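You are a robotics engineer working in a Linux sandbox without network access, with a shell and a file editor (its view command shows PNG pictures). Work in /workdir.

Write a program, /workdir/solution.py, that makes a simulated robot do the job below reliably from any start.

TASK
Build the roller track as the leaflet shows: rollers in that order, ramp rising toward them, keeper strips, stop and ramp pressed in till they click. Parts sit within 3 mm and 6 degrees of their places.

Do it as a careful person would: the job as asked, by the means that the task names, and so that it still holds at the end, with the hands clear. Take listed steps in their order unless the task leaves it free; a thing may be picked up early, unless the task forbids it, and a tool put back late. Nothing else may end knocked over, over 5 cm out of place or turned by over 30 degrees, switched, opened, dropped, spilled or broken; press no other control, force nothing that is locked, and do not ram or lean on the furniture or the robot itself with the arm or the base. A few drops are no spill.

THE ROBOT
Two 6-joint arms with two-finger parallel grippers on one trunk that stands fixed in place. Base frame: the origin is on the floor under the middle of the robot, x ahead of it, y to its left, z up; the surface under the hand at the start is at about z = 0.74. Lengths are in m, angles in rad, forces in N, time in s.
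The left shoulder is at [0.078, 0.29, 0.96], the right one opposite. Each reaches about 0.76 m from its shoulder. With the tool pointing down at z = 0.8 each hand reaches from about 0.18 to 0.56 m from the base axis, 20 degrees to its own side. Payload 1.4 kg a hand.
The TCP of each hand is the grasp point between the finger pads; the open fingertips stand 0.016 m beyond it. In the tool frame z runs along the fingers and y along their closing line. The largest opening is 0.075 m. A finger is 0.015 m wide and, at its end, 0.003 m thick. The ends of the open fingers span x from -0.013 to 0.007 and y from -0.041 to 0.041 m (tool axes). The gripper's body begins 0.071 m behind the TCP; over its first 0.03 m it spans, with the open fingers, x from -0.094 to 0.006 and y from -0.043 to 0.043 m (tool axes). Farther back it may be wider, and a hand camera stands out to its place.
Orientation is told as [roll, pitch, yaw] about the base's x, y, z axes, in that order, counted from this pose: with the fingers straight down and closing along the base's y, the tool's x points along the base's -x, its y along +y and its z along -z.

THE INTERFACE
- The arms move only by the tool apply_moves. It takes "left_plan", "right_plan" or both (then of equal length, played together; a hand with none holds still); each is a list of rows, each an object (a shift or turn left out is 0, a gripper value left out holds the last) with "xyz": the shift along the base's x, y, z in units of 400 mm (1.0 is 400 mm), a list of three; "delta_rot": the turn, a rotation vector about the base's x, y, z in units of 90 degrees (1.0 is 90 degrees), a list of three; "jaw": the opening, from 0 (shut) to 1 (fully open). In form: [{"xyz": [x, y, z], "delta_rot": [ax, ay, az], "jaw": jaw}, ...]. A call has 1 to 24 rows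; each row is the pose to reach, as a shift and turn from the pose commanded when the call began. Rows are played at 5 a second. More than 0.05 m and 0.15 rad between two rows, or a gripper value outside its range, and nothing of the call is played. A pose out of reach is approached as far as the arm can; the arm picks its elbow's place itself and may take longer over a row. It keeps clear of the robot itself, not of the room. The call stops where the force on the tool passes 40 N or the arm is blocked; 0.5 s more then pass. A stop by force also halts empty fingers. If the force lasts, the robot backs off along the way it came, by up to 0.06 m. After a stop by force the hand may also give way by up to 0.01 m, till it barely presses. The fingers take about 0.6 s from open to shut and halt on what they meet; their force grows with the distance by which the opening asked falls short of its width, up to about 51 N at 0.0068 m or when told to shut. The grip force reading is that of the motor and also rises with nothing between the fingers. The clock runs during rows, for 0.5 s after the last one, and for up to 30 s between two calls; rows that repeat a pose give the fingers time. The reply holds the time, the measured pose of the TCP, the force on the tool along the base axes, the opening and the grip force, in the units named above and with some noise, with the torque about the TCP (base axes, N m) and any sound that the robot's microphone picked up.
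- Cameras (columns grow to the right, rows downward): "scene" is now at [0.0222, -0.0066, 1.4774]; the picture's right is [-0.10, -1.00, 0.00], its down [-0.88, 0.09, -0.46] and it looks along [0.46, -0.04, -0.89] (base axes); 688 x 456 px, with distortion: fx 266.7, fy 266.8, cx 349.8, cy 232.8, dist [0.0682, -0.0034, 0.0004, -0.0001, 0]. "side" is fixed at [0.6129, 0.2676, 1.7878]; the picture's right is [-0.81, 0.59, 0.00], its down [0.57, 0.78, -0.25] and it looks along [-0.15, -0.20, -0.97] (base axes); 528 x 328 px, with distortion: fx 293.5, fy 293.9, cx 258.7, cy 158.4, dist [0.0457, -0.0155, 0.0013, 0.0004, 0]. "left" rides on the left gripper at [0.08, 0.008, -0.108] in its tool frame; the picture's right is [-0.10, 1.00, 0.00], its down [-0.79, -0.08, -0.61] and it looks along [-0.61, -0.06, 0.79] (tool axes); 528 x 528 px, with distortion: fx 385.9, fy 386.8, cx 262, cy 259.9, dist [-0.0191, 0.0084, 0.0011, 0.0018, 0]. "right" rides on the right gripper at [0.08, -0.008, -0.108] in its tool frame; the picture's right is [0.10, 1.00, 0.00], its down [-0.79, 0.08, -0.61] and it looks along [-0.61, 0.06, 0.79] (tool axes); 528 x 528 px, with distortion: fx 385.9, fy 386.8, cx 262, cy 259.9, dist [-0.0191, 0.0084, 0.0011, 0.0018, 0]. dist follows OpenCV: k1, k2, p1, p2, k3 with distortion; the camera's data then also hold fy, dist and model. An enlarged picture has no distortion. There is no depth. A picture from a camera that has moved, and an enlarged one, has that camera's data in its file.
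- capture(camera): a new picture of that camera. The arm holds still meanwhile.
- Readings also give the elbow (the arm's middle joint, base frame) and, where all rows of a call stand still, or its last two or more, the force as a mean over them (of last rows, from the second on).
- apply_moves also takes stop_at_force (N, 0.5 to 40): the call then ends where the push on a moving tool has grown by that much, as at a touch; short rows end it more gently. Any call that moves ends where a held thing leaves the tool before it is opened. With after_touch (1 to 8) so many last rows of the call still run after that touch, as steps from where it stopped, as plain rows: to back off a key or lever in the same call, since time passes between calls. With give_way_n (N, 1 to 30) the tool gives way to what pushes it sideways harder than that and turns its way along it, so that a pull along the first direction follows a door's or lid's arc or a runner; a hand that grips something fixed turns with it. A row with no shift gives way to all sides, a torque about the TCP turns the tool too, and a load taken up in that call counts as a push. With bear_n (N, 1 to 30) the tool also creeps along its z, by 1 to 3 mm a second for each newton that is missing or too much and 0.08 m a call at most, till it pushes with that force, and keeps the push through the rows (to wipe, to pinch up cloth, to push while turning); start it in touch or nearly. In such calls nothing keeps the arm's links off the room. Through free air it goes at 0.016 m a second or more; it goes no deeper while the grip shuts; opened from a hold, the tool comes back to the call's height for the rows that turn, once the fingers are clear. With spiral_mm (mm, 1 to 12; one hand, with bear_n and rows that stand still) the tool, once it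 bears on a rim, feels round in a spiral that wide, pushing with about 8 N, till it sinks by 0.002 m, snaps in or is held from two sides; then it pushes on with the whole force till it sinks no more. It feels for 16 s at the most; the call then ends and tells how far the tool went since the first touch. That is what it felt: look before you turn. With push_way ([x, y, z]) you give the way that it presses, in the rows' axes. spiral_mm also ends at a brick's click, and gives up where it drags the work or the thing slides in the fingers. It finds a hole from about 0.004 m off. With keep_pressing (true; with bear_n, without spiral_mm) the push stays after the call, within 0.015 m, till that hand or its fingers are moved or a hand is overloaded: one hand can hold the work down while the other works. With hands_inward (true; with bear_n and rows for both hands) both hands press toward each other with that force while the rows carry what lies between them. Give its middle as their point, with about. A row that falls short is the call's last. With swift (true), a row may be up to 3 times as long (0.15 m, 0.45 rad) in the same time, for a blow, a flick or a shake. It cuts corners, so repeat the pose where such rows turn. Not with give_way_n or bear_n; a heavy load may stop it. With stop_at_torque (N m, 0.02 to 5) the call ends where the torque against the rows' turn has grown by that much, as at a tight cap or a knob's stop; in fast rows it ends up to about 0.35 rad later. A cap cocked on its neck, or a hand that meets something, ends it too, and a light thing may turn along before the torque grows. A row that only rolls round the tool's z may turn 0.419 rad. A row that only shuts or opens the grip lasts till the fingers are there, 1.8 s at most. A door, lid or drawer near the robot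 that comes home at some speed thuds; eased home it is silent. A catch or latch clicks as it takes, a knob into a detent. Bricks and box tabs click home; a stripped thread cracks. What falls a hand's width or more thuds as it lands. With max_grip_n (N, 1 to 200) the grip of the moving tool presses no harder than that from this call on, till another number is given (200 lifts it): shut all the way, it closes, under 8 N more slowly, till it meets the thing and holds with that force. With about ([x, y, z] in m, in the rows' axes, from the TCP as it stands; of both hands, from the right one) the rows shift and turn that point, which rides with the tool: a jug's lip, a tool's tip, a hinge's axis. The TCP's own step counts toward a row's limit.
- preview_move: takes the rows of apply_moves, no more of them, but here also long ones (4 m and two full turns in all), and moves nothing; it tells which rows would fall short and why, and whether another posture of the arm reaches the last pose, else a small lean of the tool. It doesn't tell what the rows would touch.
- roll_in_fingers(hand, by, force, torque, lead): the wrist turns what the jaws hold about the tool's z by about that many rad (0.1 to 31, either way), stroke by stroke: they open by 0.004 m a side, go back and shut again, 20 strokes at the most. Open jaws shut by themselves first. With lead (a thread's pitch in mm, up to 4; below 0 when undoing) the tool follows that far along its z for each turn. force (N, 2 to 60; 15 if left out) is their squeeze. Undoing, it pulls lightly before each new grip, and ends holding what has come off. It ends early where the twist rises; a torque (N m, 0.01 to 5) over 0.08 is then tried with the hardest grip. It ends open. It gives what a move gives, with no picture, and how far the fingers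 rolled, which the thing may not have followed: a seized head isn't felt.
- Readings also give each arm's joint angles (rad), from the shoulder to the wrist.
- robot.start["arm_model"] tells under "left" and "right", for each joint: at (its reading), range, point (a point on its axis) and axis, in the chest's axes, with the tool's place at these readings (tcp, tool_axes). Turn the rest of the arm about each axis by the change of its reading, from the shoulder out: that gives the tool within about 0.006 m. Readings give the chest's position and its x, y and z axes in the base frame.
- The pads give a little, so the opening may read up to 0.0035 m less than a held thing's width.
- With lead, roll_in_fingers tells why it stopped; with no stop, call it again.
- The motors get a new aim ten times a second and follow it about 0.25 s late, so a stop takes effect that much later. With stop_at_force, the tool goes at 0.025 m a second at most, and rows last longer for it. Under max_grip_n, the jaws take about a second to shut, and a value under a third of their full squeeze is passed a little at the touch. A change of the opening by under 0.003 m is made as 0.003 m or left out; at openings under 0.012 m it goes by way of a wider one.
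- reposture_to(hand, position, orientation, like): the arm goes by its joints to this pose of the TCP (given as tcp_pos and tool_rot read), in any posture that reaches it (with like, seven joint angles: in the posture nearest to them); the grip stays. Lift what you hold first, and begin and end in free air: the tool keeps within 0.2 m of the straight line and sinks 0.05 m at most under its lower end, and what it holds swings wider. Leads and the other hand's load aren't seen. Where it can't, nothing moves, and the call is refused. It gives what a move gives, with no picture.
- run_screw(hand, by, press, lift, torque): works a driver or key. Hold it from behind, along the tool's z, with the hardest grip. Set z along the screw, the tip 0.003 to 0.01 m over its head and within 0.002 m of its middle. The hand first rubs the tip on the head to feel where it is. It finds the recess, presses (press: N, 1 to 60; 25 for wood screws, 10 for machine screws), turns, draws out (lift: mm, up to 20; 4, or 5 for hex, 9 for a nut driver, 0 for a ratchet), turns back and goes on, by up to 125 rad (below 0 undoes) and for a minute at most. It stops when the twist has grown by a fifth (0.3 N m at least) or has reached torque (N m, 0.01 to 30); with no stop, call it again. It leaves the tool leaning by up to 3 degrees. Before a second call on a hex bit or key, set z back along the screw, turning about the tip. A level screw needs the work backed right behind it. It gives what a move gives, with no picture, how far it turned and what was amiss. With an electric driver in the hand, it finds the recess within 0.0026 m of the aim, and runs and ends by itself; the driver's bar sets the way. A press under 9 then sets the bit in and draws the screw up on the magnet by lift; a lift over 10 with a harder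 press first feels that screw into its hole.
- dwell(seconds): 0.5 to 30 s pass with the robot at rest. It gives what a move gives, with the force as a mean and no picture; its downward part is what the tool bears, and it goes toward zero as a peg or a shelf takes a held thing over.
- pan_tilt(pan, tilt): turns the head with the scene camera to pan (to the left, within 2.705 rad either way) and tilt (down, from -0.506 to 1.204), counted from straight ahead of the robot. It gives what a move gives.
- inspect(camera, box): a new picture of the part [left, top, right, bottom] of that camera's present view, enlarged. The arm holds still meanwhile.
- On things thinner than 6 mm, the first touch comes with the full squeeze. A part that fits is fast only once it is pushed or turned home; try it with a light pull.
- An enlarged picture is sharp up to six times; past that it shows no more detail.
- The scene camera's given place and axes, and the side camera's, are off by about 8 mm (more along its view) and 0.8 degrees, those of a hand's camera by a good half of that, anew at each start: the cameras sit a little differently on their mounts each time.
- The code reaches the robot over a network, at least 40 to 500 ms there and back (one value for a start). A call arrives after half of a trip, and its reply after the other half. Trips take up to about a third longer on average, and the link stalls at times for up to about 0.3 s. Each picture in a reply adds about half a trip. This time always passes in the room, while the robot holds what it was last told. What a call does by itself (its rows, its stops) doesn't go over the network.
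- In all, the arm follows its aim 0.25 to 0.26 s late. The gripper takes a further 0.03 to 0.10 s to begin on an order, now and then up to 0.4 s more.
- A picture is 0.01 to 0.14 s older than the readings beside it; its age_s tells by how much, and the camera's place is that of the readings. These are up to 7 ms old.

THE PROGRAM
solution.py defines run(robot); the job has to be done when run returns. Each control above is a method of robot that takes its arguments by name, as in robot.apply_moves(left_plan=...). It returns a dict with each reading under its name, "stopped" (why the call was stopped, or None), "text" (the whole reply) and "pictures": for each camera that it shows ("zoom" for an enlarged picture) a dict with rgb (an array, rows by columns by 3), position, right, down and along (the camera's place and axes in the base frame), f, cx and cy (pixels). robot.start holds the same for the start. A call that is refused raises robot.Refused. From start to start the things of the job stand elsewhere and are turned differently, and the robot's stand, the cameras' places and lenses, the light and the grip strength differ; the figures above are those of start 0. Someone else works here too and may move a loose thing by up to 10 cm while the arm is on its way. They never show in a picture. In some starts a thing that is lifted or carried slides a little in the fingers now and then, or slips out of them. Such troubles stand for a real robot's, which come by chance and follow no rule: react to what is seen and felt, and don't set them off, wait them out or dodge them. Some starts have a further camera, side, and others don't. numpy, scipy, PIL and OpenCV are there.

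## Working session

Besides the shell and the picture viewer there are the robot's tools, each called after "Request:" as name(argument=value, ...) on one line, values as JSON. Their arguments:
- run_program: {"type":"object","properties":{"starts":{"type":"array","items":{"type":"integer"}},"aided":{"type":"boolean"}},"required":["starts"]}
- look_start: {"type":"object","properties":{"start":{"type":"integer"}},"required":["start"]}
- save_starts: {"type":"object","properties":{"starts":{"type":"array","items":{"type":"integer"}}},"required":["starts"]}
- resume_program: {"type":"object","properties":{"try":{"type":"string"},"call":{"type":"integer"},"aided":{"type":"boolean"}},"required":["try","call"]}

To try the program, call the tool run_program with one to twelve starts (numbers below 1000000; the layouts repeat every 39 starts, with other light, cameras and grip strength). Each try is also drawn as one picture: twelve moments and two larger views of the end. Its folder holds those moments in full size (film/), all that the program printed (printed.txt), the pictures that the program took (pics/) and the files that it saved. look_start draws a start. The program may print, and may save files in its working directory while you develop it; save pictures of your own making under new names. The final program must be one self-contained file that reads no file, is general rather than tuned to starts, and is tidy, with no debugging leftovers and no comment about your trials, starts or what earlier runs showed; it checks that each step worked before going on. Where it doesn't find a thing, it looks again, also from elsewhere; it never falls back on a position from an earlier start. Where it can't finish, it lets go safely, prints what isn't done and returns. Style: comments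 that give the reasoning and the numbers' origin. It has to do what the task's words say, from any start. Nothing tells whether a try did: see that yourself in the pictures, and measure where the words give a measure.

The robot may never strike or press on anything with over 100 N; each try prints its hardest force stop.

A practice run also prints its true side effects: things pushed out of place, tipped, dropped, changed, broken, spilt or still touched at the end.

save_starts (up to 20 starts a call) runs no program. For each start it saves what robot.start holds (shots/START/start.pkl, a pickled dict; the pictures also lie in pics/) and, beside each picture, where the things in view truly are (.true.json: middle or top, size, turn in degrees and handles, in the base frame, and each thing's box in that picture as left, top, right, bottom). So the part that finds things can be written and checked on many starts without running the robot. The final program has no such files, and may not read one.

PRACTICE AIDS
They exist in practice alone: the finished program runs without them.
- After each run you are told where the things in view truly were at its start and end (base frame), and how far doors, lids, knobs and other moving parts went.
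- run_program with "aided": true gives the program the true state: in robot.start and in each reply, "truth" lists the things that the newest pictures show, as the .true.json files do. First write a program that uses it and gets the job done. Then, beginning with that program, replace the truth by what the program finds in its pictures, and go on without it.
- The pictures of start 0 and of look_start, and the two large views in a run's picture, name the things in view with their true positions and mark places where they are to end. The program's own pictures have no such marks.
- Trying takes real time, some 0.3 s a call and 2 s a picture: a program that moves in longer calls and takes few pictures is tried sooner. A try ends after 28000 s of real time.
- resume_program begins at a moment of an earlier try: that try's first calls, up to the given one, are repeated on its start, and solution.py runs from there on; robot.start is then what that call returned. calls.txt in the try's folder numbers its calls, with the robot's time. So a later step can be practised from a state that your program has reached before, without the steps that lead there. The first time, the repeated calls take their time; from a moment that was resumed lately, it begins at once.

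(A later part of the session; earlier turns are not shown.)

Request:
run_program(starts=[4001,4005,4009,4013,4018,4024,4026,4028,4029,4040])

```text
start 4001: the program ran to its end; ended at 2345 s after 1225 calls; force stops 1, the hardest at 40 N; side effects: none; picture: runs/059_start4001/film.png
truly, at the start (base frame, m): track channel middle [0.464, 0.021, 0.756], turned -93.0 degrees; plain roller middle [0.406, 0.335, 0.763], turned 0.0 degrees; brake roller middle [0.472, -0.335, 0.763], turned 0.0 degrees; plain roller middle [0.537, 0.335, 0.763], turned 0.0 degrees; plain roller middle [0.604, 0.335, 0.763], turned 0.0 degrees; brake roller middle [0.603, -0.335, 0.763], turned 0.0 degrees; plain roller middle [0.537, -0.335, 0.763], turned 0.0 degrees; plain roller middle [0.405, -0.335, 0.763], turned 0.0 degrees; entry roller middle [0.471, 0.335, 0.763], turned 0.0 degrees; keeper strip middle [0.331, 0.301, 0.745], turned -82.0 degrees; keeper strip middle [0.685, 0.212, 0.747], turned 76.0 degrees; keeper strip middle [0.68, -0.074, 0.746], turned -80.0 degrees; keeper strip middle [0.583, -0.174, 0.763], turned -110.0 degrees; carton stop middle [0.345, -0.164, 0.751], turned -156.0 degrees; entry ramp middle [0.366, -0.07, 0.755], turned -108.0 degrees
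truly, at the end (base frame, m): track channel middle [0.46, 0.021, 0.756], turned -94.0 degrees; plain roller middle [0.472, 0.203, 0.765], turned -94.0 degrees; brake roller middle [0.458, -0.004, 0.765], turned 86.0 degrees; plain roller middle [0.462, 0.047, 0.765], turned -94.0 degrees; plain roller middle [0.465, 0.099, 0.765], turned -94.0 degrees; brake roller middle [0.468, 0.151, 0.765], turned 87.0 degrees; plain roller middle [0.455, -0.056, 0.765], turned 86.0 degrees; plain roller middle [0.452, -0.108, 0.765], turned 86.0 degrees; entry roller middle [0.449, -0.16, 0.765], turned -94.0 degrees; keeper strip middle [0.482, -0.084, 0.762], turned 86.0 degrees; keeper strip middle [0.439, 0.127, 0.762], turned -94.0 degrees; keeper strip middle [0.495, 0.123, 0.762], turned -94.0 degrees; keeper strip middle [0.426, -0.081, 0.762], turned -93.0 degrees; carton stop middle [0.474, 0.246, 0.778], turned 86.0 degrees; entry ramp middle [0.447, -0.2, 0.764], turned -94.0 degrees
Setback: stopped in row 6 (right hand): the held thing left the tool; the commanded pose is now the measured one
Setback: the fingers missed the red roller
Setback: the red roller slipped
Setback: the fingers missed the keeper strip
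Setback: no way on for the keeper strip
Setback: the stop slipped
Setback: the stop slipped
Setback: stopped in row 1 (right hand): the force on the tool passed its limit at 40 N (the readings are from after the stop); the commanded pose is now the measured one
The roller track is built.

start 4005: the program ran to its end; ended at 1379 s after 727 calls; force stops 0; side effects: none; picture: runs/059_start4005/film.png
truly, at the start (base frame, m): track channel middle [0.395, 0.0, 0.756], turned -90.0 degrees; plain roller middle [0.306, 0.335, 0.763], turned 0.0 degrees; brake roller middle [0.372, -0.335, 0.763], turned 0.0 degrees; plain roller middle [0.437, 0.335, 0.763], turned 0.0 degrees; plain roller middle [0.504, 0.335, 0.763], turned 0.0 degrees; brake roller middle [0.503, -0.335, 0.763], turned 0.0 degrees; plain roller middle [0.437, -0.335, 0.763], turned 0.0 degrees; plain roller middle [0.305, -0.335, 0.763], turned 0.0 degrees; entry roller middle [0.371, 0.335, 0.763], turned 0.0 degrees; keeper strip middle [0.491, 0.135, 0.763], turned -90.0 degrees; keeper strip middle [0.575, 0.11, 0.747], turned 79.0 degrees; keeper strip middle [0.461, -0.187, 0.747], turned 88.0 degrees; keeper strip middle [0.538, -0.135, 0.763], turned -90.0 degrees; carton stop middle [0.286, -0.048, 0.751], turned -154.0 degrees; entry ramp middle [0.249, 0.235, 0.755], turned 65.0 degrees
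truly, at the end (base frame, m): track channel middle [0.394, 0.0, 0.756], turned -90.0 degrees; plain roller middle [0.394, 0.182, 0.765], turned -90.0 degrees; brake roller middle [0.394, -0.026, 0.765], turned 90.0 degrees; plain roller middle [0.394, 0.026, 0.765], turned -89.0 degrees; plain roller middle [0.394, 0.078, 0.765], turned -91.0 degrees; brake roller middle [0.394, 0.13, 0.765], turned 90.0 degrees; plain roller middle [0.394, -0.13, 0.765], turned 90.0 degrees; plain roller middle [0.394, -0.078, 0.765], turned 90.0 degrees; entry roller middle [0.394, -0.183, 0.765], turned -90.0 degrees; keeper strip middle [0.422, 0.104, 0.762], turned -90.0 degrees; keeper strip middle [0.366, -0.104, 0.762], turned 90.0 degrees; keeper strip middle [0.366, 0.104, 0.762], turned 90.0 degrees; keeper strip middle [0.422, -0.104, 0.762], turned 90.0 degrees; carton stop middle [0.394, 0.225, 0.778], turned -90.0 degrees; entry ramp middle [0.394, -0.222, 0.764], turned -90.0 degrees
The roller track is built.

start 4009: the program ran to its end; ended at 1705 s after 855 calls; force stops 0; side effects: none; picture: runs/059_start4009/film.png
truly, at the start (base frame, m): track channel middle [0.395, -0.122, 0.756], turned -89.0 degrees; plain roller middle [0.306, 0.235, 0.763], turned 0.0 degrees; brake roller middle [0.372, -0.435, 0.763], turned 0.0 degrees; plain roller middle [0.437, 0.235, 0.763], turned 0.0 degrees; plain roller middle [0.504, 0.235, 0.763], turned 0.0 degrees; brake roller middle [0.503, -0.435, 0.763], turned 0.0 degrees; plain roller middle [0.437, -0.435, 0.763], turned 0.0 degrees; plain roller middle [0.305, -0.435, 0.763], turned 0.0 degrees; entry roller middle [0.371, 0.235, 0.763], turned 0.0 degrees; keeper strip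 middle [0.461, -0.111, 0.759], turned -87.0 degrees; keeper strip middle [0.525, 0.073, 0.763], turned -89.0 degrees; keeper strip middle [0.279, -0.262, 0.745], turned -69.0 degrees; keeper strip middle [0.575, -0.339, 0.747], turned 93.0 degrees; carton stop middle [0.619, -0.113, 0.751], turned -28.0 degrees; entry ramp middle [0.249, 0.008, 0.755], turned 132.0 degrees
truly, at the end (base frame, m): track channel middle [0.395, -0.121, 0.756], turned -89.0 degrees; plain roller middle [0.394, -0.096, 0.765], turned -89.0 degrees; brake roller middle [0.392, 0.009, 0.765], turned 91.0 degrees; plain roller middle [0.393, -0.043, 0.765], turned -90.0 degrees; plain roller middle [0.392, 0.06, 0.765], turned -89.0 degrees; brake roller middle [0.395, -0.147, 0.765], turned 91.0 degrees; plain roller middle [0.396, -0.199, 0.765], turned 91.0 degrees; plain roller middle [0.396, -0.251, 0.765], turned -89.0 degrees; entry roller middle [0.397, -0.303, 0.765], turned -89.0 degrees; keeper strip middle [0.424, -0.225, 0.762], turned 91.0 degrees; keeper strip middle [0.368, -0.226, 0.762], turned -89.0 degrees; keeper strip middle [0.421, -0.017, 0.762], turned 91.0 degrees; keeper strip middle [0.365, -0.018, 0.762], turned 91.0 degrees; carton stop middle [0.391, 0.104, 0.778], turned -89.0 degrees; entry ramp middle [0.398, -0.343, 0.764], turned -89.0 degrees
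Setback: the hand doesn't get to its place
The roller track is built.

start 4013: the program ran to its end; ended at 1552 s after 822 calls; force stops 0; side effects: none; picture: runs/059_start4013/film.png
truly, at the start (base frame, m): track channel middle [0.438, -0.109, 0.756], turned -98.0 degrees; plain roller middle [0.356, 0.185, 0.763], turned 0.0 degrees; brake roller middle [0.422, -0.485, 0.763], turned 0.0 degrees; plain roller middle [0.487, 0.185, 0.763], turned 0.0 degrees; plain roller middle [0.554, 0.185, 0.763], turned 0.0 degrees; brake roller middle [0.553, -0.485, 0.763], turned 0.0 degrees; plain roller middle [0.487, -0.485, 0.763], turned 0.0 degrees; plain roller middle [0.355, -0.485, 0.763], turned 0.0 degrees; entry roller middle [0.421, 0.185, 0.763], turned 0.0 degrees; keeper strip middle [0.541, -0.015, 0.763], turned -90.0 degrees; keeper strip middle [0.667, 0.1, 0.745], turned -93.0 degrees; keeper strip middle [0.303, -0.141, 0.745], turned 98.0 degrees; keeper strip middle [0.629, -0.332, 0.747], turned 94.0 degrees; carton stop middle [0.629, -0.149, 0.751], turned -179.0 degrees; entry ramp middle [0.298, 0.063, 0.755], turned 25.0 degrees
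truly, at the end (base frame, m): track channel middle [0.439, -0.11, 0.756], turned -97.0 degrees; plain roller middle [0.448, -0.033, 0.765], turned -97.0 degrees; brake roller middle [0.435, -0.135, 0.765], turned 83.0 degrees; plain roller middle [0.461, 0.071, 0.765], turned -97.0 degrees; plain roller middle [0.441, -0.084, 0.765], turned -97.0 degrees; brake roller middle [0.455, 0.019, 0.765], turned 82.0 degrees; plain roller middle [0.428, -0.187, 0.765], turned 83.0 degrees; plain roller middle [0.423, -0.239, 0.765], turned -98.0 degrees; entry roller middle [0.415, -0.29, 0.765], turned -97.0 degrees; keeper strip middle [0.453, -0.216, 0.762], turned -97.0 degrees; keeper strip middle [0.424, -0.003, 0.762], turned 83.0 degrees; keeper strip middle [0.398, -0.209, 0.762], turned 83.0 degrees; keeper strip middle [0.479, -0.01, 0.762], turned 83.0 degrees; carton stop middle [0.467, 0.114, 0.778], turned -97.0 degrees; entry ramp middle [0.41, -0.33, 0.764], turned -97.0 degrees
The roller track is built.

start 4018: the program ran to its end; ended at 1377 s after 720 calls; force stops 0; side effects: none; picture: runs/059_start4018/film.png
truly, at the start (base frame, m): track channel middle [0.456, -0.059, 0.756], turned -94.0 degrees; plain roller middle [0.406, 0.285, 0.763], turned 0.0 degrees; brake roller middle [0.472, -0.385, 0.763], turned 0.0 degrees; plain roller middle [0.537, 0.285, 0.763], turned 0.0 degrees; plain roller middle [0.604, 0.285, 0.763], turned 0.0 degrees; brake roller middle [0.603, -0.385, 0.763], turned 0.0 degrees; plain roller middle [0.537, -0.385, 0.763], turned 0.0 degrees; plain roller middle [0.405, -0.385, 0.763], turned 0.0 degrees; entry roller middle [0.471, 0.285, 0.763], turned 0.0 degrees; keeper strip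 middle [0.591, 0.085, 0.763], turned -90.0 degrees; keeper strip middle [0.689, 0.038, 0.748], turned -119.0 degrees; keeper strip middle [0.578, -0.129, 0.763], turned -85.0 degrees; keeper strip middle [0.649, -0.282, 0.747], turned -163.0 degrees; carton stop middle [0.326, -0.267, 0.751], turned -178.0 degrees; entry ramp middle [0.337, -0.135, 0.755], turned -79.0 degrees
truly, at the end (base frame, m): track channel middle [0.455, -0.059, 0.756], turned -94.0 degrees; plain roller middle [0.469, 0.122, 0.765], turned -94.0 degrees; brake roller middle [0.453, -0.085, 0.765], turned 85.0 degrees; plain roller middle [0.461, 0.019, 0.765], turned -94.0 degrees; plain roller middle [0.457, -0.033, 0.765], turned -94.0 degrees; brake roller middle [0.465, 0.071, 0.765], turned 85.0 degrees; plain roller middle [0.445, -0.188, 0.765], turned 86.0 degrees; plain roller middle [0.449, -0.137, 0.765], turned 85.0 degrees; entry roller middle [0.441, -0.24, 0.765], turned -94.0 degrees; keeper strip middle [0.436, 0.047, 0.762], turned -94.0 degrees; keeper strip middle [0.491, 0.042, 0.762], turned -95.0 degrees; keeper strip middle [0.475, -0.165, 0.762], turned -94.0 degrees; keeper strip middle [0.419, -0.16, 0.762], turned -94.0 degrees; carton stop middle [0.473, 0.165, 0.778], turned -95.0 degrees; entry ramp middle [0.438, -0.28, 0.764], turned -94.0 degrees
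The roller track is built.

start 4024: the program ran to its end; ended at 2255 s after 1264 calls; force stops 0; side effects: none; picture: runs/059_start4024/film.png
truly, at the start (base frame, m): track channel middle [0.5, 0.076, 0.756], turned -91.0 degrees; plain roller middle [0.406, 0.385, 0.763], turned 0.0 degrees; brake roller middle [0.472, -0.285, 0.763], turned 0.0 degrees; plain roller middle [0.537, 0.385, 0.763], turned 0.0 degrees; plain roller middle [0.604, 0.385, 0.763], turned 0.0 degrees; brake roller middle [0.603, -0.285, 0.763], turned 0.0 degrees; plain roller middle [0.537, -0.285, 0.763], turned 0.0 degrees; plain roller middle [0.405, -0.285, 0.763], turned 0.0 degrees; entry roller middle [0.471, 0.385, 0.763], turned 0.0 degrees; keeper strip middle [0.71, 0.081, 0.745], turned -103.0 degrees; keeper strip middle [0.639, 0.185, 0.763], turned -90.0 degrees; keeper strip middle [0.695, -0.298, 0.745], turned 77.0 degrees; keeper strip middle [0.638, -0.085, 0.763], turned -90.0 degrees; carton stop middle [0.504, -0.376, 0.751], turned 28.0 degrees; entry ramp middle [0.386, 0.256, 0.755], turned 57.0 degrees
truly, at the end (base frame, m): track channel middle [0.5, 0.076, 0.756], turned -91.0 degrees; plain roller middle [0.501, 0.154, 0.765], turned -91.0 degrees; brake roller middle [0.499, 0.05, 0.765], turned 88.0 degrees; plain roller middle [0.501, 0.103, 0.765], turned -91.0 degrees; plain roller middle [0.503, 0.258, 0.765], turned -91.0 degrees; brake roller middle [0.502, 0.206, 0.765], turned 89.0 degrees; plain roller middle [0.498, -0.053, 0.765], turned 88.0 degrees; plain roller middle [0.498, -0.001, 0.765], turned 89.0 degrees; entry roller middle [0.497, -0.105, 0.765], turned -91.0 degrees; keeper strip middle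 [0.526, -0.028, 0.762], turned 89.0 degrees; keeper strip middle [0.53, 0.18, 0.762], turned -91.0 degrees; keeper strip middle [0.474, 0.181, 0.762], turned 89.0 degrees; keeper strip middle [0.47, -0.027, 0.762], turned -91.0 degrees; carton stop middle [0.504, 0.301, 0.778], turned 88.0 degrees; entry ramp middle [0.496, -0.145, 0.764], turned -91.0 degrees
Setback: stopped in row 6 (right hand): the held thing left the tool; the commanded pose is now the measured one
Setback: stopped in row 1 (left hand): the held thing left the tool; the commanded pose is now the measured one
Setback: no way on for the keeper strip
Setback: the stop is not where it was
The roller track is built.

start 4026: the program ran to its end; ended at 1972 s after 934 calls; force stops 0; side effects: none; picture: runs/059_start4026/film.png
truly, at the start (base frame, m): track channel middle [0.502, -0.183, 0.756], turned 92.0 degrees; plain roller middle [0.406, 0.185, 0.763], turned 0.0 degrees; brake roller middle [0.472, -0.485, 0.763], turned 0.0 degrees; plain roller middle [0.537, 0.185, 0.763], turned 0.0 degrees; plain roller middle [0.604, 0.185, 0.763], turned 0.0 degrees; brake roller middle [0.603, -0.485, 0.763], turned 0.0 degrees; plain roller middle [0.537, -0.485, 0.763], turned 0.0 degrees; plain roller middle [0.405, -0.485, 0.763], turned 0.0 degrees; entry roller middle [0.471, 0.185, 0.763], turned 0.0 degrees; keeper strip middle [0.375, -0.093, 0.745], turned -125.0 degrees; keeper strip middle [0.524, 0.121, 0.745], turned -4.0 degrees; keeper strip middle [0.59, -0.285, 0.763], turned -90.0 degrees; keeper strip middle [0.714, -0.378, 0.745], turned -81.0 degrees; carton stop middle [0.307, -0.472, 0.751], turned -54.0 degrees; entry ramp middle [0.442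, 0.276, 0.755], turned 114.0 degrees
truly, at the end (base frame, m): track channel middle [0.501, -0.183, 0.756], turned 92.0 degrees; plain roller middle [0.506, -0.365, 0.765], turned 91.0 degrees; brake roller middle [0.505, -0.313, 0.765], turned 91.0 degrees; plain roller middle [0.497, -0.053, 0.765], turned -88.0 degrees; plain roller middle [0.499, -0.105, 0.765], turned -88.0 degrees; brake roller middle [0.5, -0.157, 0.765], turned 91.0 degrees; plain roller middle [0.502, -0.209, 0.765], turned 91.0 degrees; plain roller middle [0.504, -0.261, 0.765], turned 92.0 degrees; entry roller middle [0.496, -0.001, 0.765], turned 92.0 degrees; keeper strip middle [0.532, -0.286, 0.762], turned -88.0 degrees; keeper strip middle [0.476, -0.287, 0.762], turned -88.0 degrees; keeper strip middle [0.47, -0.08, 0.762], turned -88.0 degrees; keeper strip middle [0.526, -0.078, 0.762], turned 92.0 degrees; carton stop middle [0.507, -0.408, 0.778], turned 92.0 degrees; entry ramp middle [0.495, 0.039, 0.764], turned 92.0 degrees
Setback: no way on for the blue roller
Setback: the fingers met something beside the keeper strip
Setback: stopped in row 6 (right hand): the held thing left the tool; the commanded pose is now the measured one
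Setback: the keeper strip slipped
Setback: no way within reach
The roller track is built.

start 4028: the program ran to its end; ended at 1444 s after 818 calls; force stops 0; side effects: none; picture: runs/059_start4028/film.png
truly, at the start (base frame, m): track channel middle [0.397, -0.083, 0.756], turned -94.0 degrees; plain roller middle [0.306, 0.285, 0.763], turned 0.0 degrees; brake roller middle [0.372, -0.385, 0.763], turned 0.0 degrees; plain roller middle [0.437, 0.285, 0.763], turned 0.0 degrees; plain roller middle [0.504, 0.285, 0.763], turned 0.0 degrees; brake roller middle [0.503, -0.385, 0.763], turned 0.0 degrees; plain roller middle [0.437, -0.385, 0.763], turned 0.0 degrees; plain roller middle [0.305, -0.385, 0.763], turned 0.0 degrees; entry roller middle [0.371, 0.285, 0.763], turned 0.0 degrees; keeper strip middle [0.491, 0.085, 0.763], turned -90.0 degrees; keeper strip middle [0.621, 0.191, 0.745], turned 111.0 degrees; keeper strip middle [0.453, -0.147, 0.747], turned -95.0 degrees; keeper strip middle [0.556, -0.36, 0.747], turned 94.0 degrees; carton stop middle [0.265, -0.212, 0.751], turned -62.0 degrees; entry ramp middle [0.261, 0.022, 0.755], turned -74.0 degrees; track layout card middle [0.746, -0.296, 0.873], turned -77.0 degrees
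truly, at the end (base frame, m): track channel middle [0.397, -0.083, 0.756], turned -94.0 degrees; plain roller middle [0.399, -0.057, 0.765], turned -93.0 degrees; brake roller middle [0.395, -0.109, 0.765], turned 86.0 degrees; plain roller middle [0.409, 0.098, 0.765], turned -93.0 degrees; plain roller middle [0.402, -0.006, 0.765], turned -94.0 degrees; brake roller middle [0.405, 0.047, 0.765], turned 86.0 degrees; plain roller middle [0.392, -0.161, 0.765], turned 86.0 degrees; plain roller middle [0.388, -0.213, 0.765], turned -94.0 degrees; entry roller middle [0.385, -0.265, 0.765], turned -94.0 degrees; keeper strip middle [0.376, 0.022, 0.762], turned -94.0 degrees; keeper strip middle [0.362, -0.185, 0.762], turned 86.0 degrees; keeper strip middle [0.418, -0.189, 0.762], turned -94.0 degrees; keeper strip middle [0.432, 0.018, 0.762], turned 86.0 degrees; carton stop middle [0.412, 0.141, 0.778], turned -94.0 degrees; entry ramp middle [0.382, -0.305, 0.764], turned -94.0 degrees
Setback: no way within reach
The roller track is built.

start 4029: the program ran to its end; ended at 1481 s after 787 calls; force stops 0; side effects: none; picture: runs/059_start4029/film.png
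truly, at the start (base frame, m): track channel middle [0.503, 0.041, 0.756], turned 87.0 degrees; plain roller middle [0.406, 0.385, 0.763], turned 0.0 degrees; brake roller middle [0.472, -0.285, 0.763], turned 0.0 degrees; plain roller middle [0.537, 0.385, 0.763], turned 0.0 degrees; plain roller middle [0.604, 0.385, 0.763], turned 0.0 degrees; brake roller middle [0.603, -0.285, 0.763], turned 0.0 degrees; plain roller middle [0.537, -0.285, 0.763], turned 0.0 degrees; plain roller middle [0.405, -0.285, 0.763], turned 0.0 degrees; entry roller middle [0.471, 0.385, 0.763], turned 0.0 degrees; keeper strip middle [0.591, 0.185, 0.763], turned -90.0 degrees; keeper strip middle [0.639, 0.185, 0.763], turned -90.0 degrees; keeper strip middle [0.593, -0.052, 0.764], turned -84.0 degrees; keeper strip middle [0.358, -0.089, 0.745], turned -79.0 degrees; carton stop middle [0.698, -0.011, 0.751], turned 25.0 degrees; entry ramp middle [0.373, 0.074, 0.755], turned 50.0 degrees
truly, at the end (base frame, m): track channel middle [0.503, 0.041, 0.756], turned 87.0 degrees; plain roller middle [0.507, 0.119, 0.765], turned -93.0 degrees; brake roller middle [0.495, -0.089, 0.765], turned 87.0 degrees; plain roller middle [0.51, 0.171, 0.765], turned 87.0 degrees; plain roller middle [0.501, 0.015, 0.765], turned -92.0 degrees; brake roller middle [0.504, 0.067, 0.765], turned 87.0 degrees; plain roller middle [0.498, -0.037, 0.765], turned 86.0 degrees; plain roller middle [0.493, -0.141, 0.765], turned 87.0 degrees; entry roller middle [0.512, 0.223, 0.765], turned 87.0 degrees; keeper strip middle [0.536, 0.143, 0.762], turned -93.0 degrees; keeper strip middle [0.481, 0.146, 0.762], turned -93.0 degrees; keeper strip middle [0.525, -0.064, 0.762], turned -93.0 degrees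; keeper strip middle [0.469, -0.061, 0.762], turned 87.0 degrees; carton stop middle [0.491, -0.184, 0.778], turned -93.0 degrees; entry ramp middle [0.515, 0.263, 0.764], turned 87.0 degrees
The roller track is built.

start 4040: the program ran to its end; ended at 1818 s after 1057 calls; force stops 0; side effects: none; picture: runs/059_start4040/film.png
truly, at the start (base frame, m): track channel middle [0.464, 0.021, 0.756], turned -93.0 degrees; plain roller middle [0.406, 0.335, 0.763], turned 0.0 degrees; brake roller middle [0.472, -0.335, 0.763], turned 0.0 degrees; plain roller middle [0.537, 0.335, 0.763], turned 0.0 degrees; plain roller middle [0.604, 0.335, 0.763], turned 0.0 degrees; brake roller middle [0.603, -0.335, 0.763], turned 0.0 degrees; plain roller middle [0.537, -0.335, 0.763], turned 0.0 degrees; plain roller middle [0.405, -0.335, 0.763], turned 0.0 degrees; entry roller middle [0.471, 0.335, 0.763], turned 0.0 degrees; keeper strip middle [0.331, 0.301, 0.745], turned -82.0 degrees; keeper strip middle [0.685, 0.212, 0.747], turned 76.0 degrees; keeper strip middle [0.68, -0.074, 0.746], turned -80.0 degrees; keeper strip middle [0.583, -0.174, 0.763], turned -110.0 degrees; carton stop middle [0.345, -0.164, 0.751], turned -156.0 degrees; entry ramp middle [0.366, -0.07, 0.755], turned -108.0 degrees
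truly, at the end (base frame, m): track channel middle [0.463, 0.021, 0.756], turned -93.0 degrees; plain roller middle [0.472, 0.203, 0.765], turned -93.0 degrees; brake roller middle [0.462, -0.005, 0.765], turned 87.0 degrees; plain roller middle [0.467, 0.099, 0.765], turned -93.0 degrees; plain roller middle [0.464, 0.047, 0.765], turned -93.0 degrees; brake roller middle [0.469, 0.151, 0.765], turned 87.0 degrees; plain roller middle [0.459, -0.056, 0.765], turned 87.0 degrees; plain roller middle [0.457, -0.109, 0.765], turned 87.0 degrees; entry roller middle [0.454, -0.161, 0.765], turned -92.0 degrees; keeper strip middle [0.486, -0.084, 0.762], turned 87.0 degrees; keeper strip middle [0.496, 0.123, 0.762], turned -93.0 degrees; keeper strip middle [0.441, 0.126, 0.762], turned -93.0 degrees; keeper strip middle [0.43, -0.081, 0.762], turned -93.0 degrees; carton stop middle [0.475, 0.246, 0.778], turned -93.0 degrees; entry ramp middle [0.452, -0.201, 0.764], turned -93.0 degrees
Setback: no way on for the keeper strip
The roller track is built.
```

```bash
cd /workdir && cmp solution.py dev/old/clean_e.py && echo same && ls runs | tail -15 && cat dev/ends.py && ls runs/059_start4001
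```

```text
same
058_start3037
058_start3038
058_start3039
058_start3040
058_start3041
059_start4001
059_start4005
059_start4009
059_start4013
059_start4018
059_start4024
059_start4026
059_start4028
059_start4029
059_start4040
# ends.py FILE: lines "START: <the 'truly, at the end' text>" -> worst offset from the seats
import re,sys,numpy as np
N=(np.arange(8)-3.5)*52
seats={'plain roller':[(N[k],0,765) for k in (0,2,3,5,6)],'brake roller':[(N[k],0,765) for k in (1,4)],'entry roller':[(N[7],0,765)],
 'keeper strip':[(x,y,762) for x in (-103.5,103.5) for y in (-28,28)],'carton stop':[(-225,0,778)],'entry ramp':[(222,0,764)]}
for l in open(sys.argv[1]):
    if ':' not in l: continue
    it=[(m[0].strip(),np.array(eval(m[1]))*1000,float(m[2])) for m in re.findall(r'([a-z ]+) middle (\[.*?\]), turned (-?[\d.]+)',l)]
    c,a=it[0][1],it[0][2]
    best=None
    for da in np.arange(-.5,.51,.05):   # the channel's turn is told in whole degrees
        r=np.radians(a+da); R=np.array([[np.cos(r),np.sin(r)],[-np.sin(r),np.cos(r)]]); used=set(); w=0; wa=0
        for n,p,t in it[1:]:
            q=np.r_[R@(p-c)[:2],p[2]]; d=[np.linalg.norm(q-s) for s in seats[n]]; used.add((n,int(np.argmin(d)))); w=max(w,min(d))
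            m=360 if 'ramp' in n else 180; wa=max(wa,abs((t-a+m/2)%m-m/2))
        if best is None or w<best[0]: best=(w,wa,len(used))
    print(l.split(':')[0],'worst %.1f mm, %.0f deg, %d of 14 seats filled'%best)
calls.txt
film
film.png
pics
printed.txt
solution.py
```

View /workdir/runs/059_start4001/film.png

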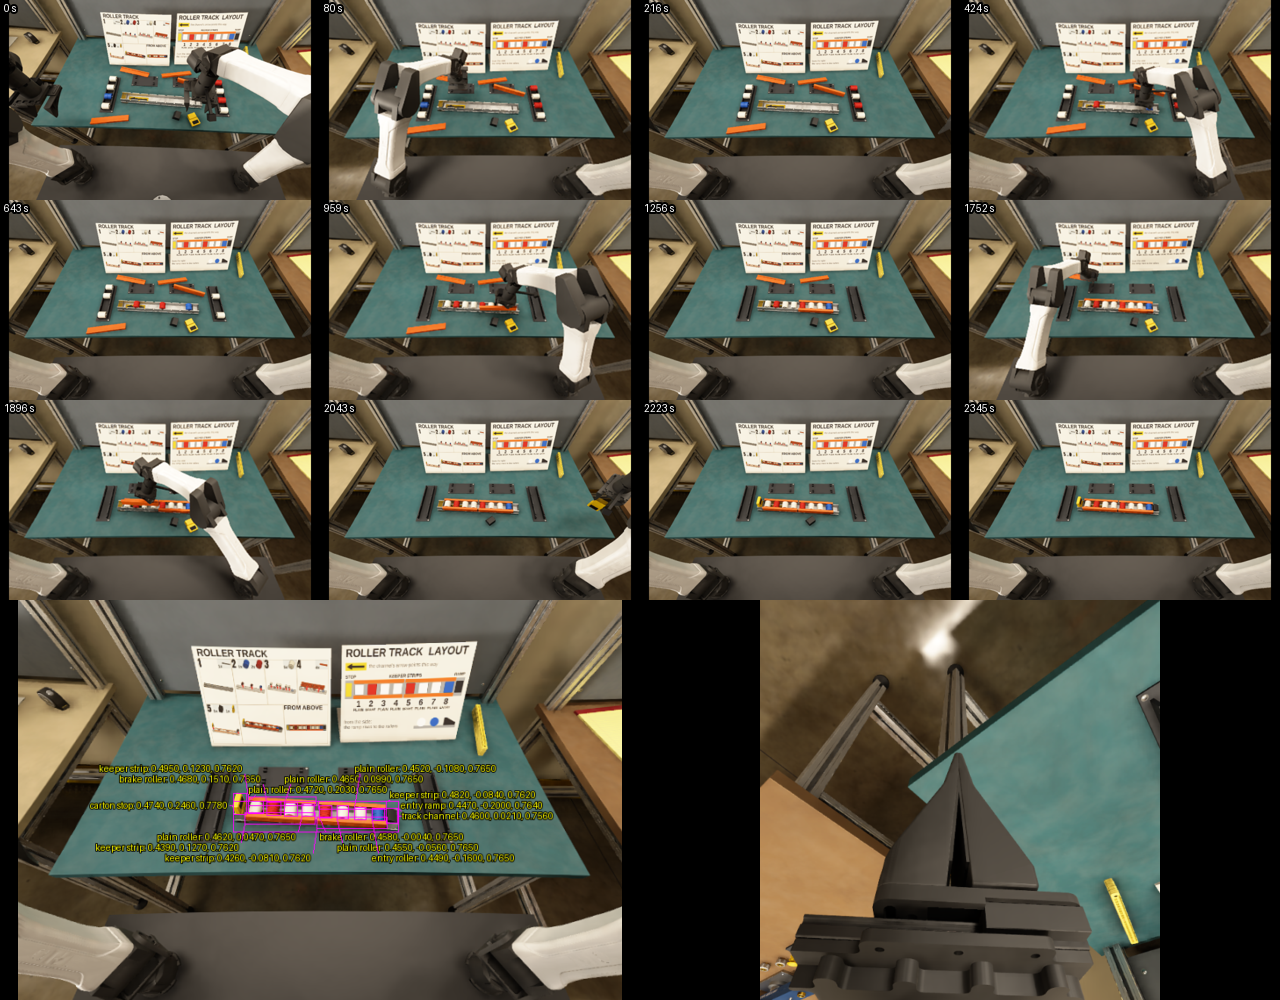

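```bash
cd /workdir && cat runs/059_start4001/printed.txt; ls runs/059_start4001/film; grep -n -i "force\|stop" runs/059_start4001/calls.txt | head -30; wc -l runs/059_start4001/calls.txt
```

```text
Setback: stopped in row 6 (right hand): the held thing left the tool; the commanded pose is now the measured one
Setback: the fingers missed the red roller
Setback: the red roller slipped
Setback: the fingers missed the keeper strip
Setback: no way on for the keeper strip
Setback: the stop slipped
Setback: the stop slipped
Setback: stopped in row 1 (right hand): the force on the tool passed its limit at 40 N (the readings are from after the stop); the commanded pose is now the measured one
The roller track is built.
00_0s.png
01_80s.png
02_216s.png
03_424s.png
04_643s.png
05_959s.png
06_1256s.png
07_1752s.png
08_1896s.png
09_2043s.png
10_2223s.png
11_2345s.png
1225 runs/059_start4001/calls.txt
```

```bash
cd /workdir && head -5 runs/059_start4001/calls.txt; tail -150 runs/059_start4001/calls.txt | cut -c1-200; ls runs/059_start4001/pics | tail -60; ls runs | grep -v start | head; ls /workdir /workdir/dev
```

```text
1 1.1 s pan_tilt
2 2.3 s apply_moves
3 5.8 s apply_moves
4 6.9 s apply_moves
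5 11.6 s apply_moves
1076 2073.0 s inspect
1077 2076.3 s apply_moves
1078 2081.2 s apply_moves
1079 2083.5 s apply_moves
1080 2086.2 s apply_moves
1081 2087.9 s apply_moves
1082 2089.0 s apply_moves
1083 2090.8 s apply_moves
1084 2092.3 s apply_moves
1085 2097.0 s apply_moves
1086 2099.2 s apply_moves
1087 2100.1 s reposture_to
1088 2100.3 s capture
1089 2100.6 s inspect
1090 2100.8 s inspect
1091 2101.1 s inspect
1092 2101.3 s inspect
1093 2101.6 s inspect
1094 2101.9 s inspect
1095 2102.1 s inspect
1096 2111.0 s apply_moves
1097 2115.7 s apply_moves
1098 2117.8 s apply_moves
1099 2120.5 s apply_moves
1100 2120.6 s capture
1101 2122.3 s apply_moves
1102 2125.0 s apply_moves
1103 2126.1 s apply_moves
1104 2127.4 s apply_moves
1105 2129.3 s apply_moves
1106 2129.5 s capture
1107 2131.4 s apply_moves
1108 2136.3 s apply_moves
1109 2138.1 s apply_moves
1110 2140.9 s apply_moves
1111 2141.1 s capture
1112 2142.6 s apply_moves
1113 2147.4 s apply_moves
1114 2149.6 s apply_moves
1115 2152.3 s apply_moves
1116 2152.5 s capture
1117 2153.1 s capture
1118 2156.1 s apply_moves
1119 2158.8 s apply_moves
1120 2160.4 s apply_moves
1121 2161.7 s apply_moves
1122 2163.0 s apply_moves
1123 2164.3 s apply_moves
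1124 2165.5 s apply_moves
1125 2166.7 s apply_moves
1126 2171.4 s apply_moves
1127 2172.4 s apply_moves
1128 2172.6 s capture
1129 2174.7 s apply_moves
1130 2179.4 s apply_moves
1131 2182.1 s apply_moves
1132 2184.7 s apply_moves
1133 2187.4 s apply_moves
1134 2187.6 s capture
1135 2190.6 s apply_moves
1136 2191.8 s apply_moves
1137 2193.1 s apply_moves
1138 2194.5 s apply_moves
1139 2195.8 s apply_moves
1140 2197.7 s apply_moves
1141 2199.0 s apply_moves
1142 2199.2 s capture
1143 2200.9 s apply_moves
1144 2202.4 s apply_moves
1145 2205.0 s apply_moves
1146 2205.2 s capture
1147 2208.3 s apply_moves
1148 2210.4 s apply_moves
1149 2211.6 s apply_moves
1150 2212.9 s apply_moves
1151 2214.8 s apply_moves
1152 2217.1 s apply_moves
1153 2218.2 s apply_moves
1154 2222.7 s apply_moves
1155 2222.9 s capture
1156 2223.2 s inspect
1157 2223.5 s inspect
1158 2223.8 s inspect
1159 2224.0 s inspect
1160 2224.3 s inspect
1161 2224.5 s inspect
1162 2224.8 s inspect
1163 2234.9 s apply_moves
1164 2239.5 s apply_moves
1165 2241.8 s apply_moves
1166 2244.5 s apply_moves
1167 2244.7 s capture
1168 2247.2 s apply_moves
1169 2249.9 s apply_moves
1170 2251.0 s apply_moves
1171 2252.8 s apply_moves
1172 2254.6 s apply_moves
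1173 2254.8 s capture
1174 2256.7 s apply_moves
1175 2261.5 s apply_moves
1176 2265.0 s apply_moves
1177 2267.7 s apply_moves
1178 2267.8 s capture
1179 2269.2 s apply_moves
1180 2273.9 s apply_moves
1181 2278.4 s apply_moves
1182 2281.1 s apply_moves
1183 2281.2 s capture
1184 2281.7 s capture
1185 2284.5 s apply_moves
1186 2286.2 s apply_moves
1187 2287.5 s apply_moves
1188 2288.8 s apply_moves
1189 2290.0 s apply_moves
1190 2291.1 s apply_moves
1191 2292.3 s apply_moves
1192 2297.1 s apply_moves
1193 2298.4 s apply_moves
1194 2298.6 s capture
1195 2300.6 s apply_moves
1196 2305.2 s apply_moves
1197 2307.3 s apply_moves
1198 2310.0 s apply_moves
1199 2310.2 s capture
1200 2313.5 s apply_moves
1201 2314.7 s apply_moves
1202 2316.0 s apply_moves
1203 2317.3 s apply_moves
1204 2319.2 s apply_moves
1205 2320.4 s apply_moves
1206 2320.6 s capture
1207 2322.3 s apply_moves
1208 2324.2 s apply_moves
1209 2326.9 s apply_moves
1210 2327.1 s capture
1211 2330.1 s apply_moves
1212 2332.2 s apply_moves
1213 2333.4 s apply_moves
1214 2335.3 s apply_moves
1215 2337.4 s apply_moves
1216 2338.6 s apply_moves
1217 2343.3 s apply_moves
1218 2343.4 s capture
1219 2343.7 s inspect
1220 2343.9 s inspect
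1221 2344.1 s inspect
1222 2344.4 s inspect
1223 2344.6 s inspect
1224 2344.8 s inspect
1225 2345.2 s inspect
866_zoom.json
866_zoom.png
867_zoom.json
867_zoom.png
871_right.json
871_right.png
879_right.json
879_right.png
883_right.json
883_right.png
888_right.json
888_right.png
889_left.json
889_left.png
903_left.json
903_left.png
909_left.json
909_left.png
922_left.json
922_left.png
927_left.json
927_left.png
938_left.json
938_left.png
953_scene.json
953_scene.png
954_zoom.json
954_zoom.png
955_zoom.json
955_zoom.png
956_zoom.json
956_zoom.png
957_zoom.json
957_zoom.png
958_zoom.json
958_zoom.png
959_zoom.json
959_zoom.png
960_zoom.json
960_zoom.png
965_left.json
965_left.png
977_scene.json
977_scene.png
978_zoom.json
978_zoom.png
979_zoom.json
979_zoom.png
980_zoom.json
980_zoom.png
981_zoom.json
981_zoom.png
982_zoom.json
982_zoom.png
983_zoom.json
983_zoom.png
984_zoom.json
984_zoom.png
989_left.json
989_left.png
/workdir:
dev
pics
runs
shots
solution.py
src
start0

/workdir/dev:
at.py
base0.py
build.sh
cal.pkl
ch.pkl
ctx.sh
dbg.py
drags.py
e1.py
e2.py
e3.py
e4.py
e5.py
ef.py
ends.py
errmodel.py
f_bench.py
f_finger.py
f_parts.py
f_rack.py
final.py
fitdim.py
grasps.py
kin0.py
layouts.py
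lib.py
mont.py
multi.py
offline.py
old
picks.py
res.sh
resj.sh
resm.sh
show.py
sinks.py
slides.py
strips.py
sub.py
sum.sh
summ.py
t.py
t_body.py
t_body2.py
t_body3.py
t_cream.py
t_drags.py
t_drop.py
t_dropped.py
t_dropped2.py
t_edge.py
t_fallen.py
t_fallen2.py
t_fp.py
t_held.py
t_job.py
t_lay.py
t_meet.py
t_meet2.py
t_meet3.py
t_off.py
t_paint.py
t_paint2.py
t_pick.py
t_plan.py
t_rollers.py
t_sleek.py
t_stop.py
t_strips_reg.py
t_survey.py
t_top.py
t_views.py
t_wall.py
walls.py
walls2.py
x_1.py
x_10.py
x_2.py
x_3.py
x_4.py
x_5.py
x_6.py
x_7.py
x_8.py
x_9.py
x_cal.py
x_drop0.py
x_inject.py
x_jlog.py
x_mid.py
x_multi.py
x_res.py
x_run.py
```

```bash
cd /workdir && sed -n 1020,1080p runs/059_start4001/calls.txt | tr '\n' ';'; echo; ls runs/059_start4001/pics | grep -E '^1[0-9]{3}_.*png' | tr '\n' ' '; echo; cat dev/mont.py; ls src; wc -l src/*
```

```text
1020 1988.0 s apply_moves;1021 1990.7 s apply_moves;1022 1993.4 s apply_moves;1023 1995.1 s apply_moves;1024 1996.8 s apply_moves;1025 1998.9 s apply_moves;1026 1999.1 s capture;1027 2001.3 s apply_moves;1028 2006.0 s apply_moves;1029 2006.8 s apply_moves;1030 2009.5 s apply_moves;1031 2009.7 s capture;1032 2011.4 s apply_moves;1033 2016.1 s apply_moves;1034 2017.6 s apply_moves;1035 2017.7 s capture;1036 2018.0 s inspect;1037 2018.2 s inspect;1038 2018.5 s inspect;1039 2018.7 s inspect;1040 2019.0 s inspect;1041 2019.2 s inspect;1042 2019.5 s inspect;1043 2026.3 s apply_moves;1044 2031.0 s apply_moves;1045 2032.4 s apply_moves;1046 2035.1 s apply_moves;1047 2035.3 s capture;1048 2037.0 s apply_moves;1049 2041.7 s apply_moves;1050 2043.2 s apply_moves;1051 2043.4 s capture;1052 2043.7 s inspect;1053 2043.9 s inspect;1054 2044.2 s inspect;1055 2044.5 s inspect;1056 2044.7 s inspect;1057 2045.0 s inspect;1058 2045.2 s inspect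;1059 2048.7 s apply_moves;1060 2053.5 s apply_moves;1061 2055.7 s apply_moves;1062 2058.4 s apply_moves;1063 2060.1 s apply_moves;1064 2061.1 s apply_moves;1065 2063.0 s apply_moves;1066 2064.1 s apply_moves;1067 2068.8 s apply_moves;1068 2070.9 s apply_moves;1069 2071.1 s capture;1070 2071.3 s inspect;1071 2071.6 s inspect;1072 2071.8 s inspect;1073 2072.1 s inspect;1074 2072.4 s inspect;1075 2072.7 s inspect;1076 2073.0 s inspect;1077 2076.3 s apply_moves;1078 2081.2 s apply_moves;1079 2083.5 s apply_moves;1080 2086.2 s apply_moves;
1001_left.png 1006_left.png 1012_left.png 1013_right.png 1023_right.png 1030_right.png 1033_right.png 1047_right.png 1055_left.png 1065_scene.png 1066_zoom.png 1067_zoom.png 1068_zoom.png 1069_zoom.png 1070_zoom.png 1071_zoom.png 1072_zoom.png 1076_right.png 1083_right.png 1088_right.png 1092_scene.png 1093_zoom.png 1094_zoom.png 1095_zoom.png 1096_zoom.png 1097_zoom.png 1098_zoom.png 1099_zoom.png 1104_right.png 1108_scene.png 1109_zoom.png 1110_zoom.png 1111_zoom.png 1112_zoom.png 1113_zoom.png 1114_zoom.png 1115_zoom.png 1126_scene.png 1127_zoom.png 1128_zoom.png 1129_zoom.png 1130_zoom.png 1131_zoom.png 1132_zoom.png 1133_zoom.png 1145_scene.png 1146_zoom.png 1147_zoom.png 1148_zoom.png 1149_zoom.png 1150_zoom.png 1151_zoom.png 1152_zoom.png 1157_right.png 1163_right.png 1168_right.png 1173_right.png 1174_left.png 1185_left.png 1191_left.png 1199_left.png 1203_left.png 1213_scene.png 1214_zoom.png 1215_zoom.png 1216_zoom.png 1217_zoom.png 1218_zoom.png 1219_zoom.png 1220_zoom.png 1225_left.png 1231_left.png 1236_left.png 1241_left.png 1242_right.png 1252_right.png 1257_right.png 1264_right.png 1268_right.png 1277_scene.png 1278_zoom.png 1279_zoom.png 1280_zoom.png 1281_zoom.png 1282_zoom.png 1283_zoom.png 1284_zoom.png 
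import pickle,sys,cv2,numpy as np
def mont(ims,cols,out,size=None,labels=None):
    if size: ims=[cv2.resize(i,(size,int(size*i.shape[0]/i.shape[1])),interpolation=cv2.INTER_AREA) for i in ims]
    H=max(i.shape[0] for i in ims);W=max(i.shape[1] for i in ims)
    rows=(len(ims)+cols-1)//cols; M=np.zeros((rows*H,cols*W,3),np.uint8)
    for k,i in enumerate(ims):
        y,x=k//cols*H,k%cols*W; M[y:y+i.shape[0],x:x+i.shape[1]]=i
        if labels: cv2.putText(M,labels[k],(x+3,y+14),0,.5,(255,255,0),1)
    cv2.imwrite(out,M[...,::-1])
if __name__=='__main__':
    L=pickle.load(open(sys.argv[1],'rb'))
    if len(sys.argv)==2:
        print([(i,l['tag'],l['pic']['rgb'].shape[0],round(l['pic']['f'])) for i,l in enumerate(L)])
    else:
        idx=[int(a) for a in sys.argv[2].split(',')]
        mont([L[i]['pic']['rgb'] for i in idx],int(sys.argv[3]) if len(sys.argv)>3 else 3,'/tmp/m.png',int(sys.argv[4]) if len(sys.argv)>4 else None,[f"{i} {L[i]['tag']}" for i in idx])
10_geom.py
15_arm.py
20_shape.py
25_parts.py
30_vision.py
40_things.py
45_survey.py
50_terrain.py
55_arm.py
60_calibration.py
62_grasps.py
65_plan.py
70_bench.py
75_sight.py
80_work.py
90_job.py
   126 src/10_geom.py
    94 src/15_arm.py
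   101 src/20_shape.py
   135 src/25_parts.py
   269 src/30_vision.py
   192 src/40_things.py
   339 src/45_survey.py
   106 src/50_terrain.py
   297 src/55_arm.py
    98 src/60_calibration.py
   136 src/62_grasps.py
   345 src/65_plan.py
   232 src/70_bench.py
   186 src/75_sight.py
   403 src/80_work.py
   174 src/90_job.py
  3233 total
```

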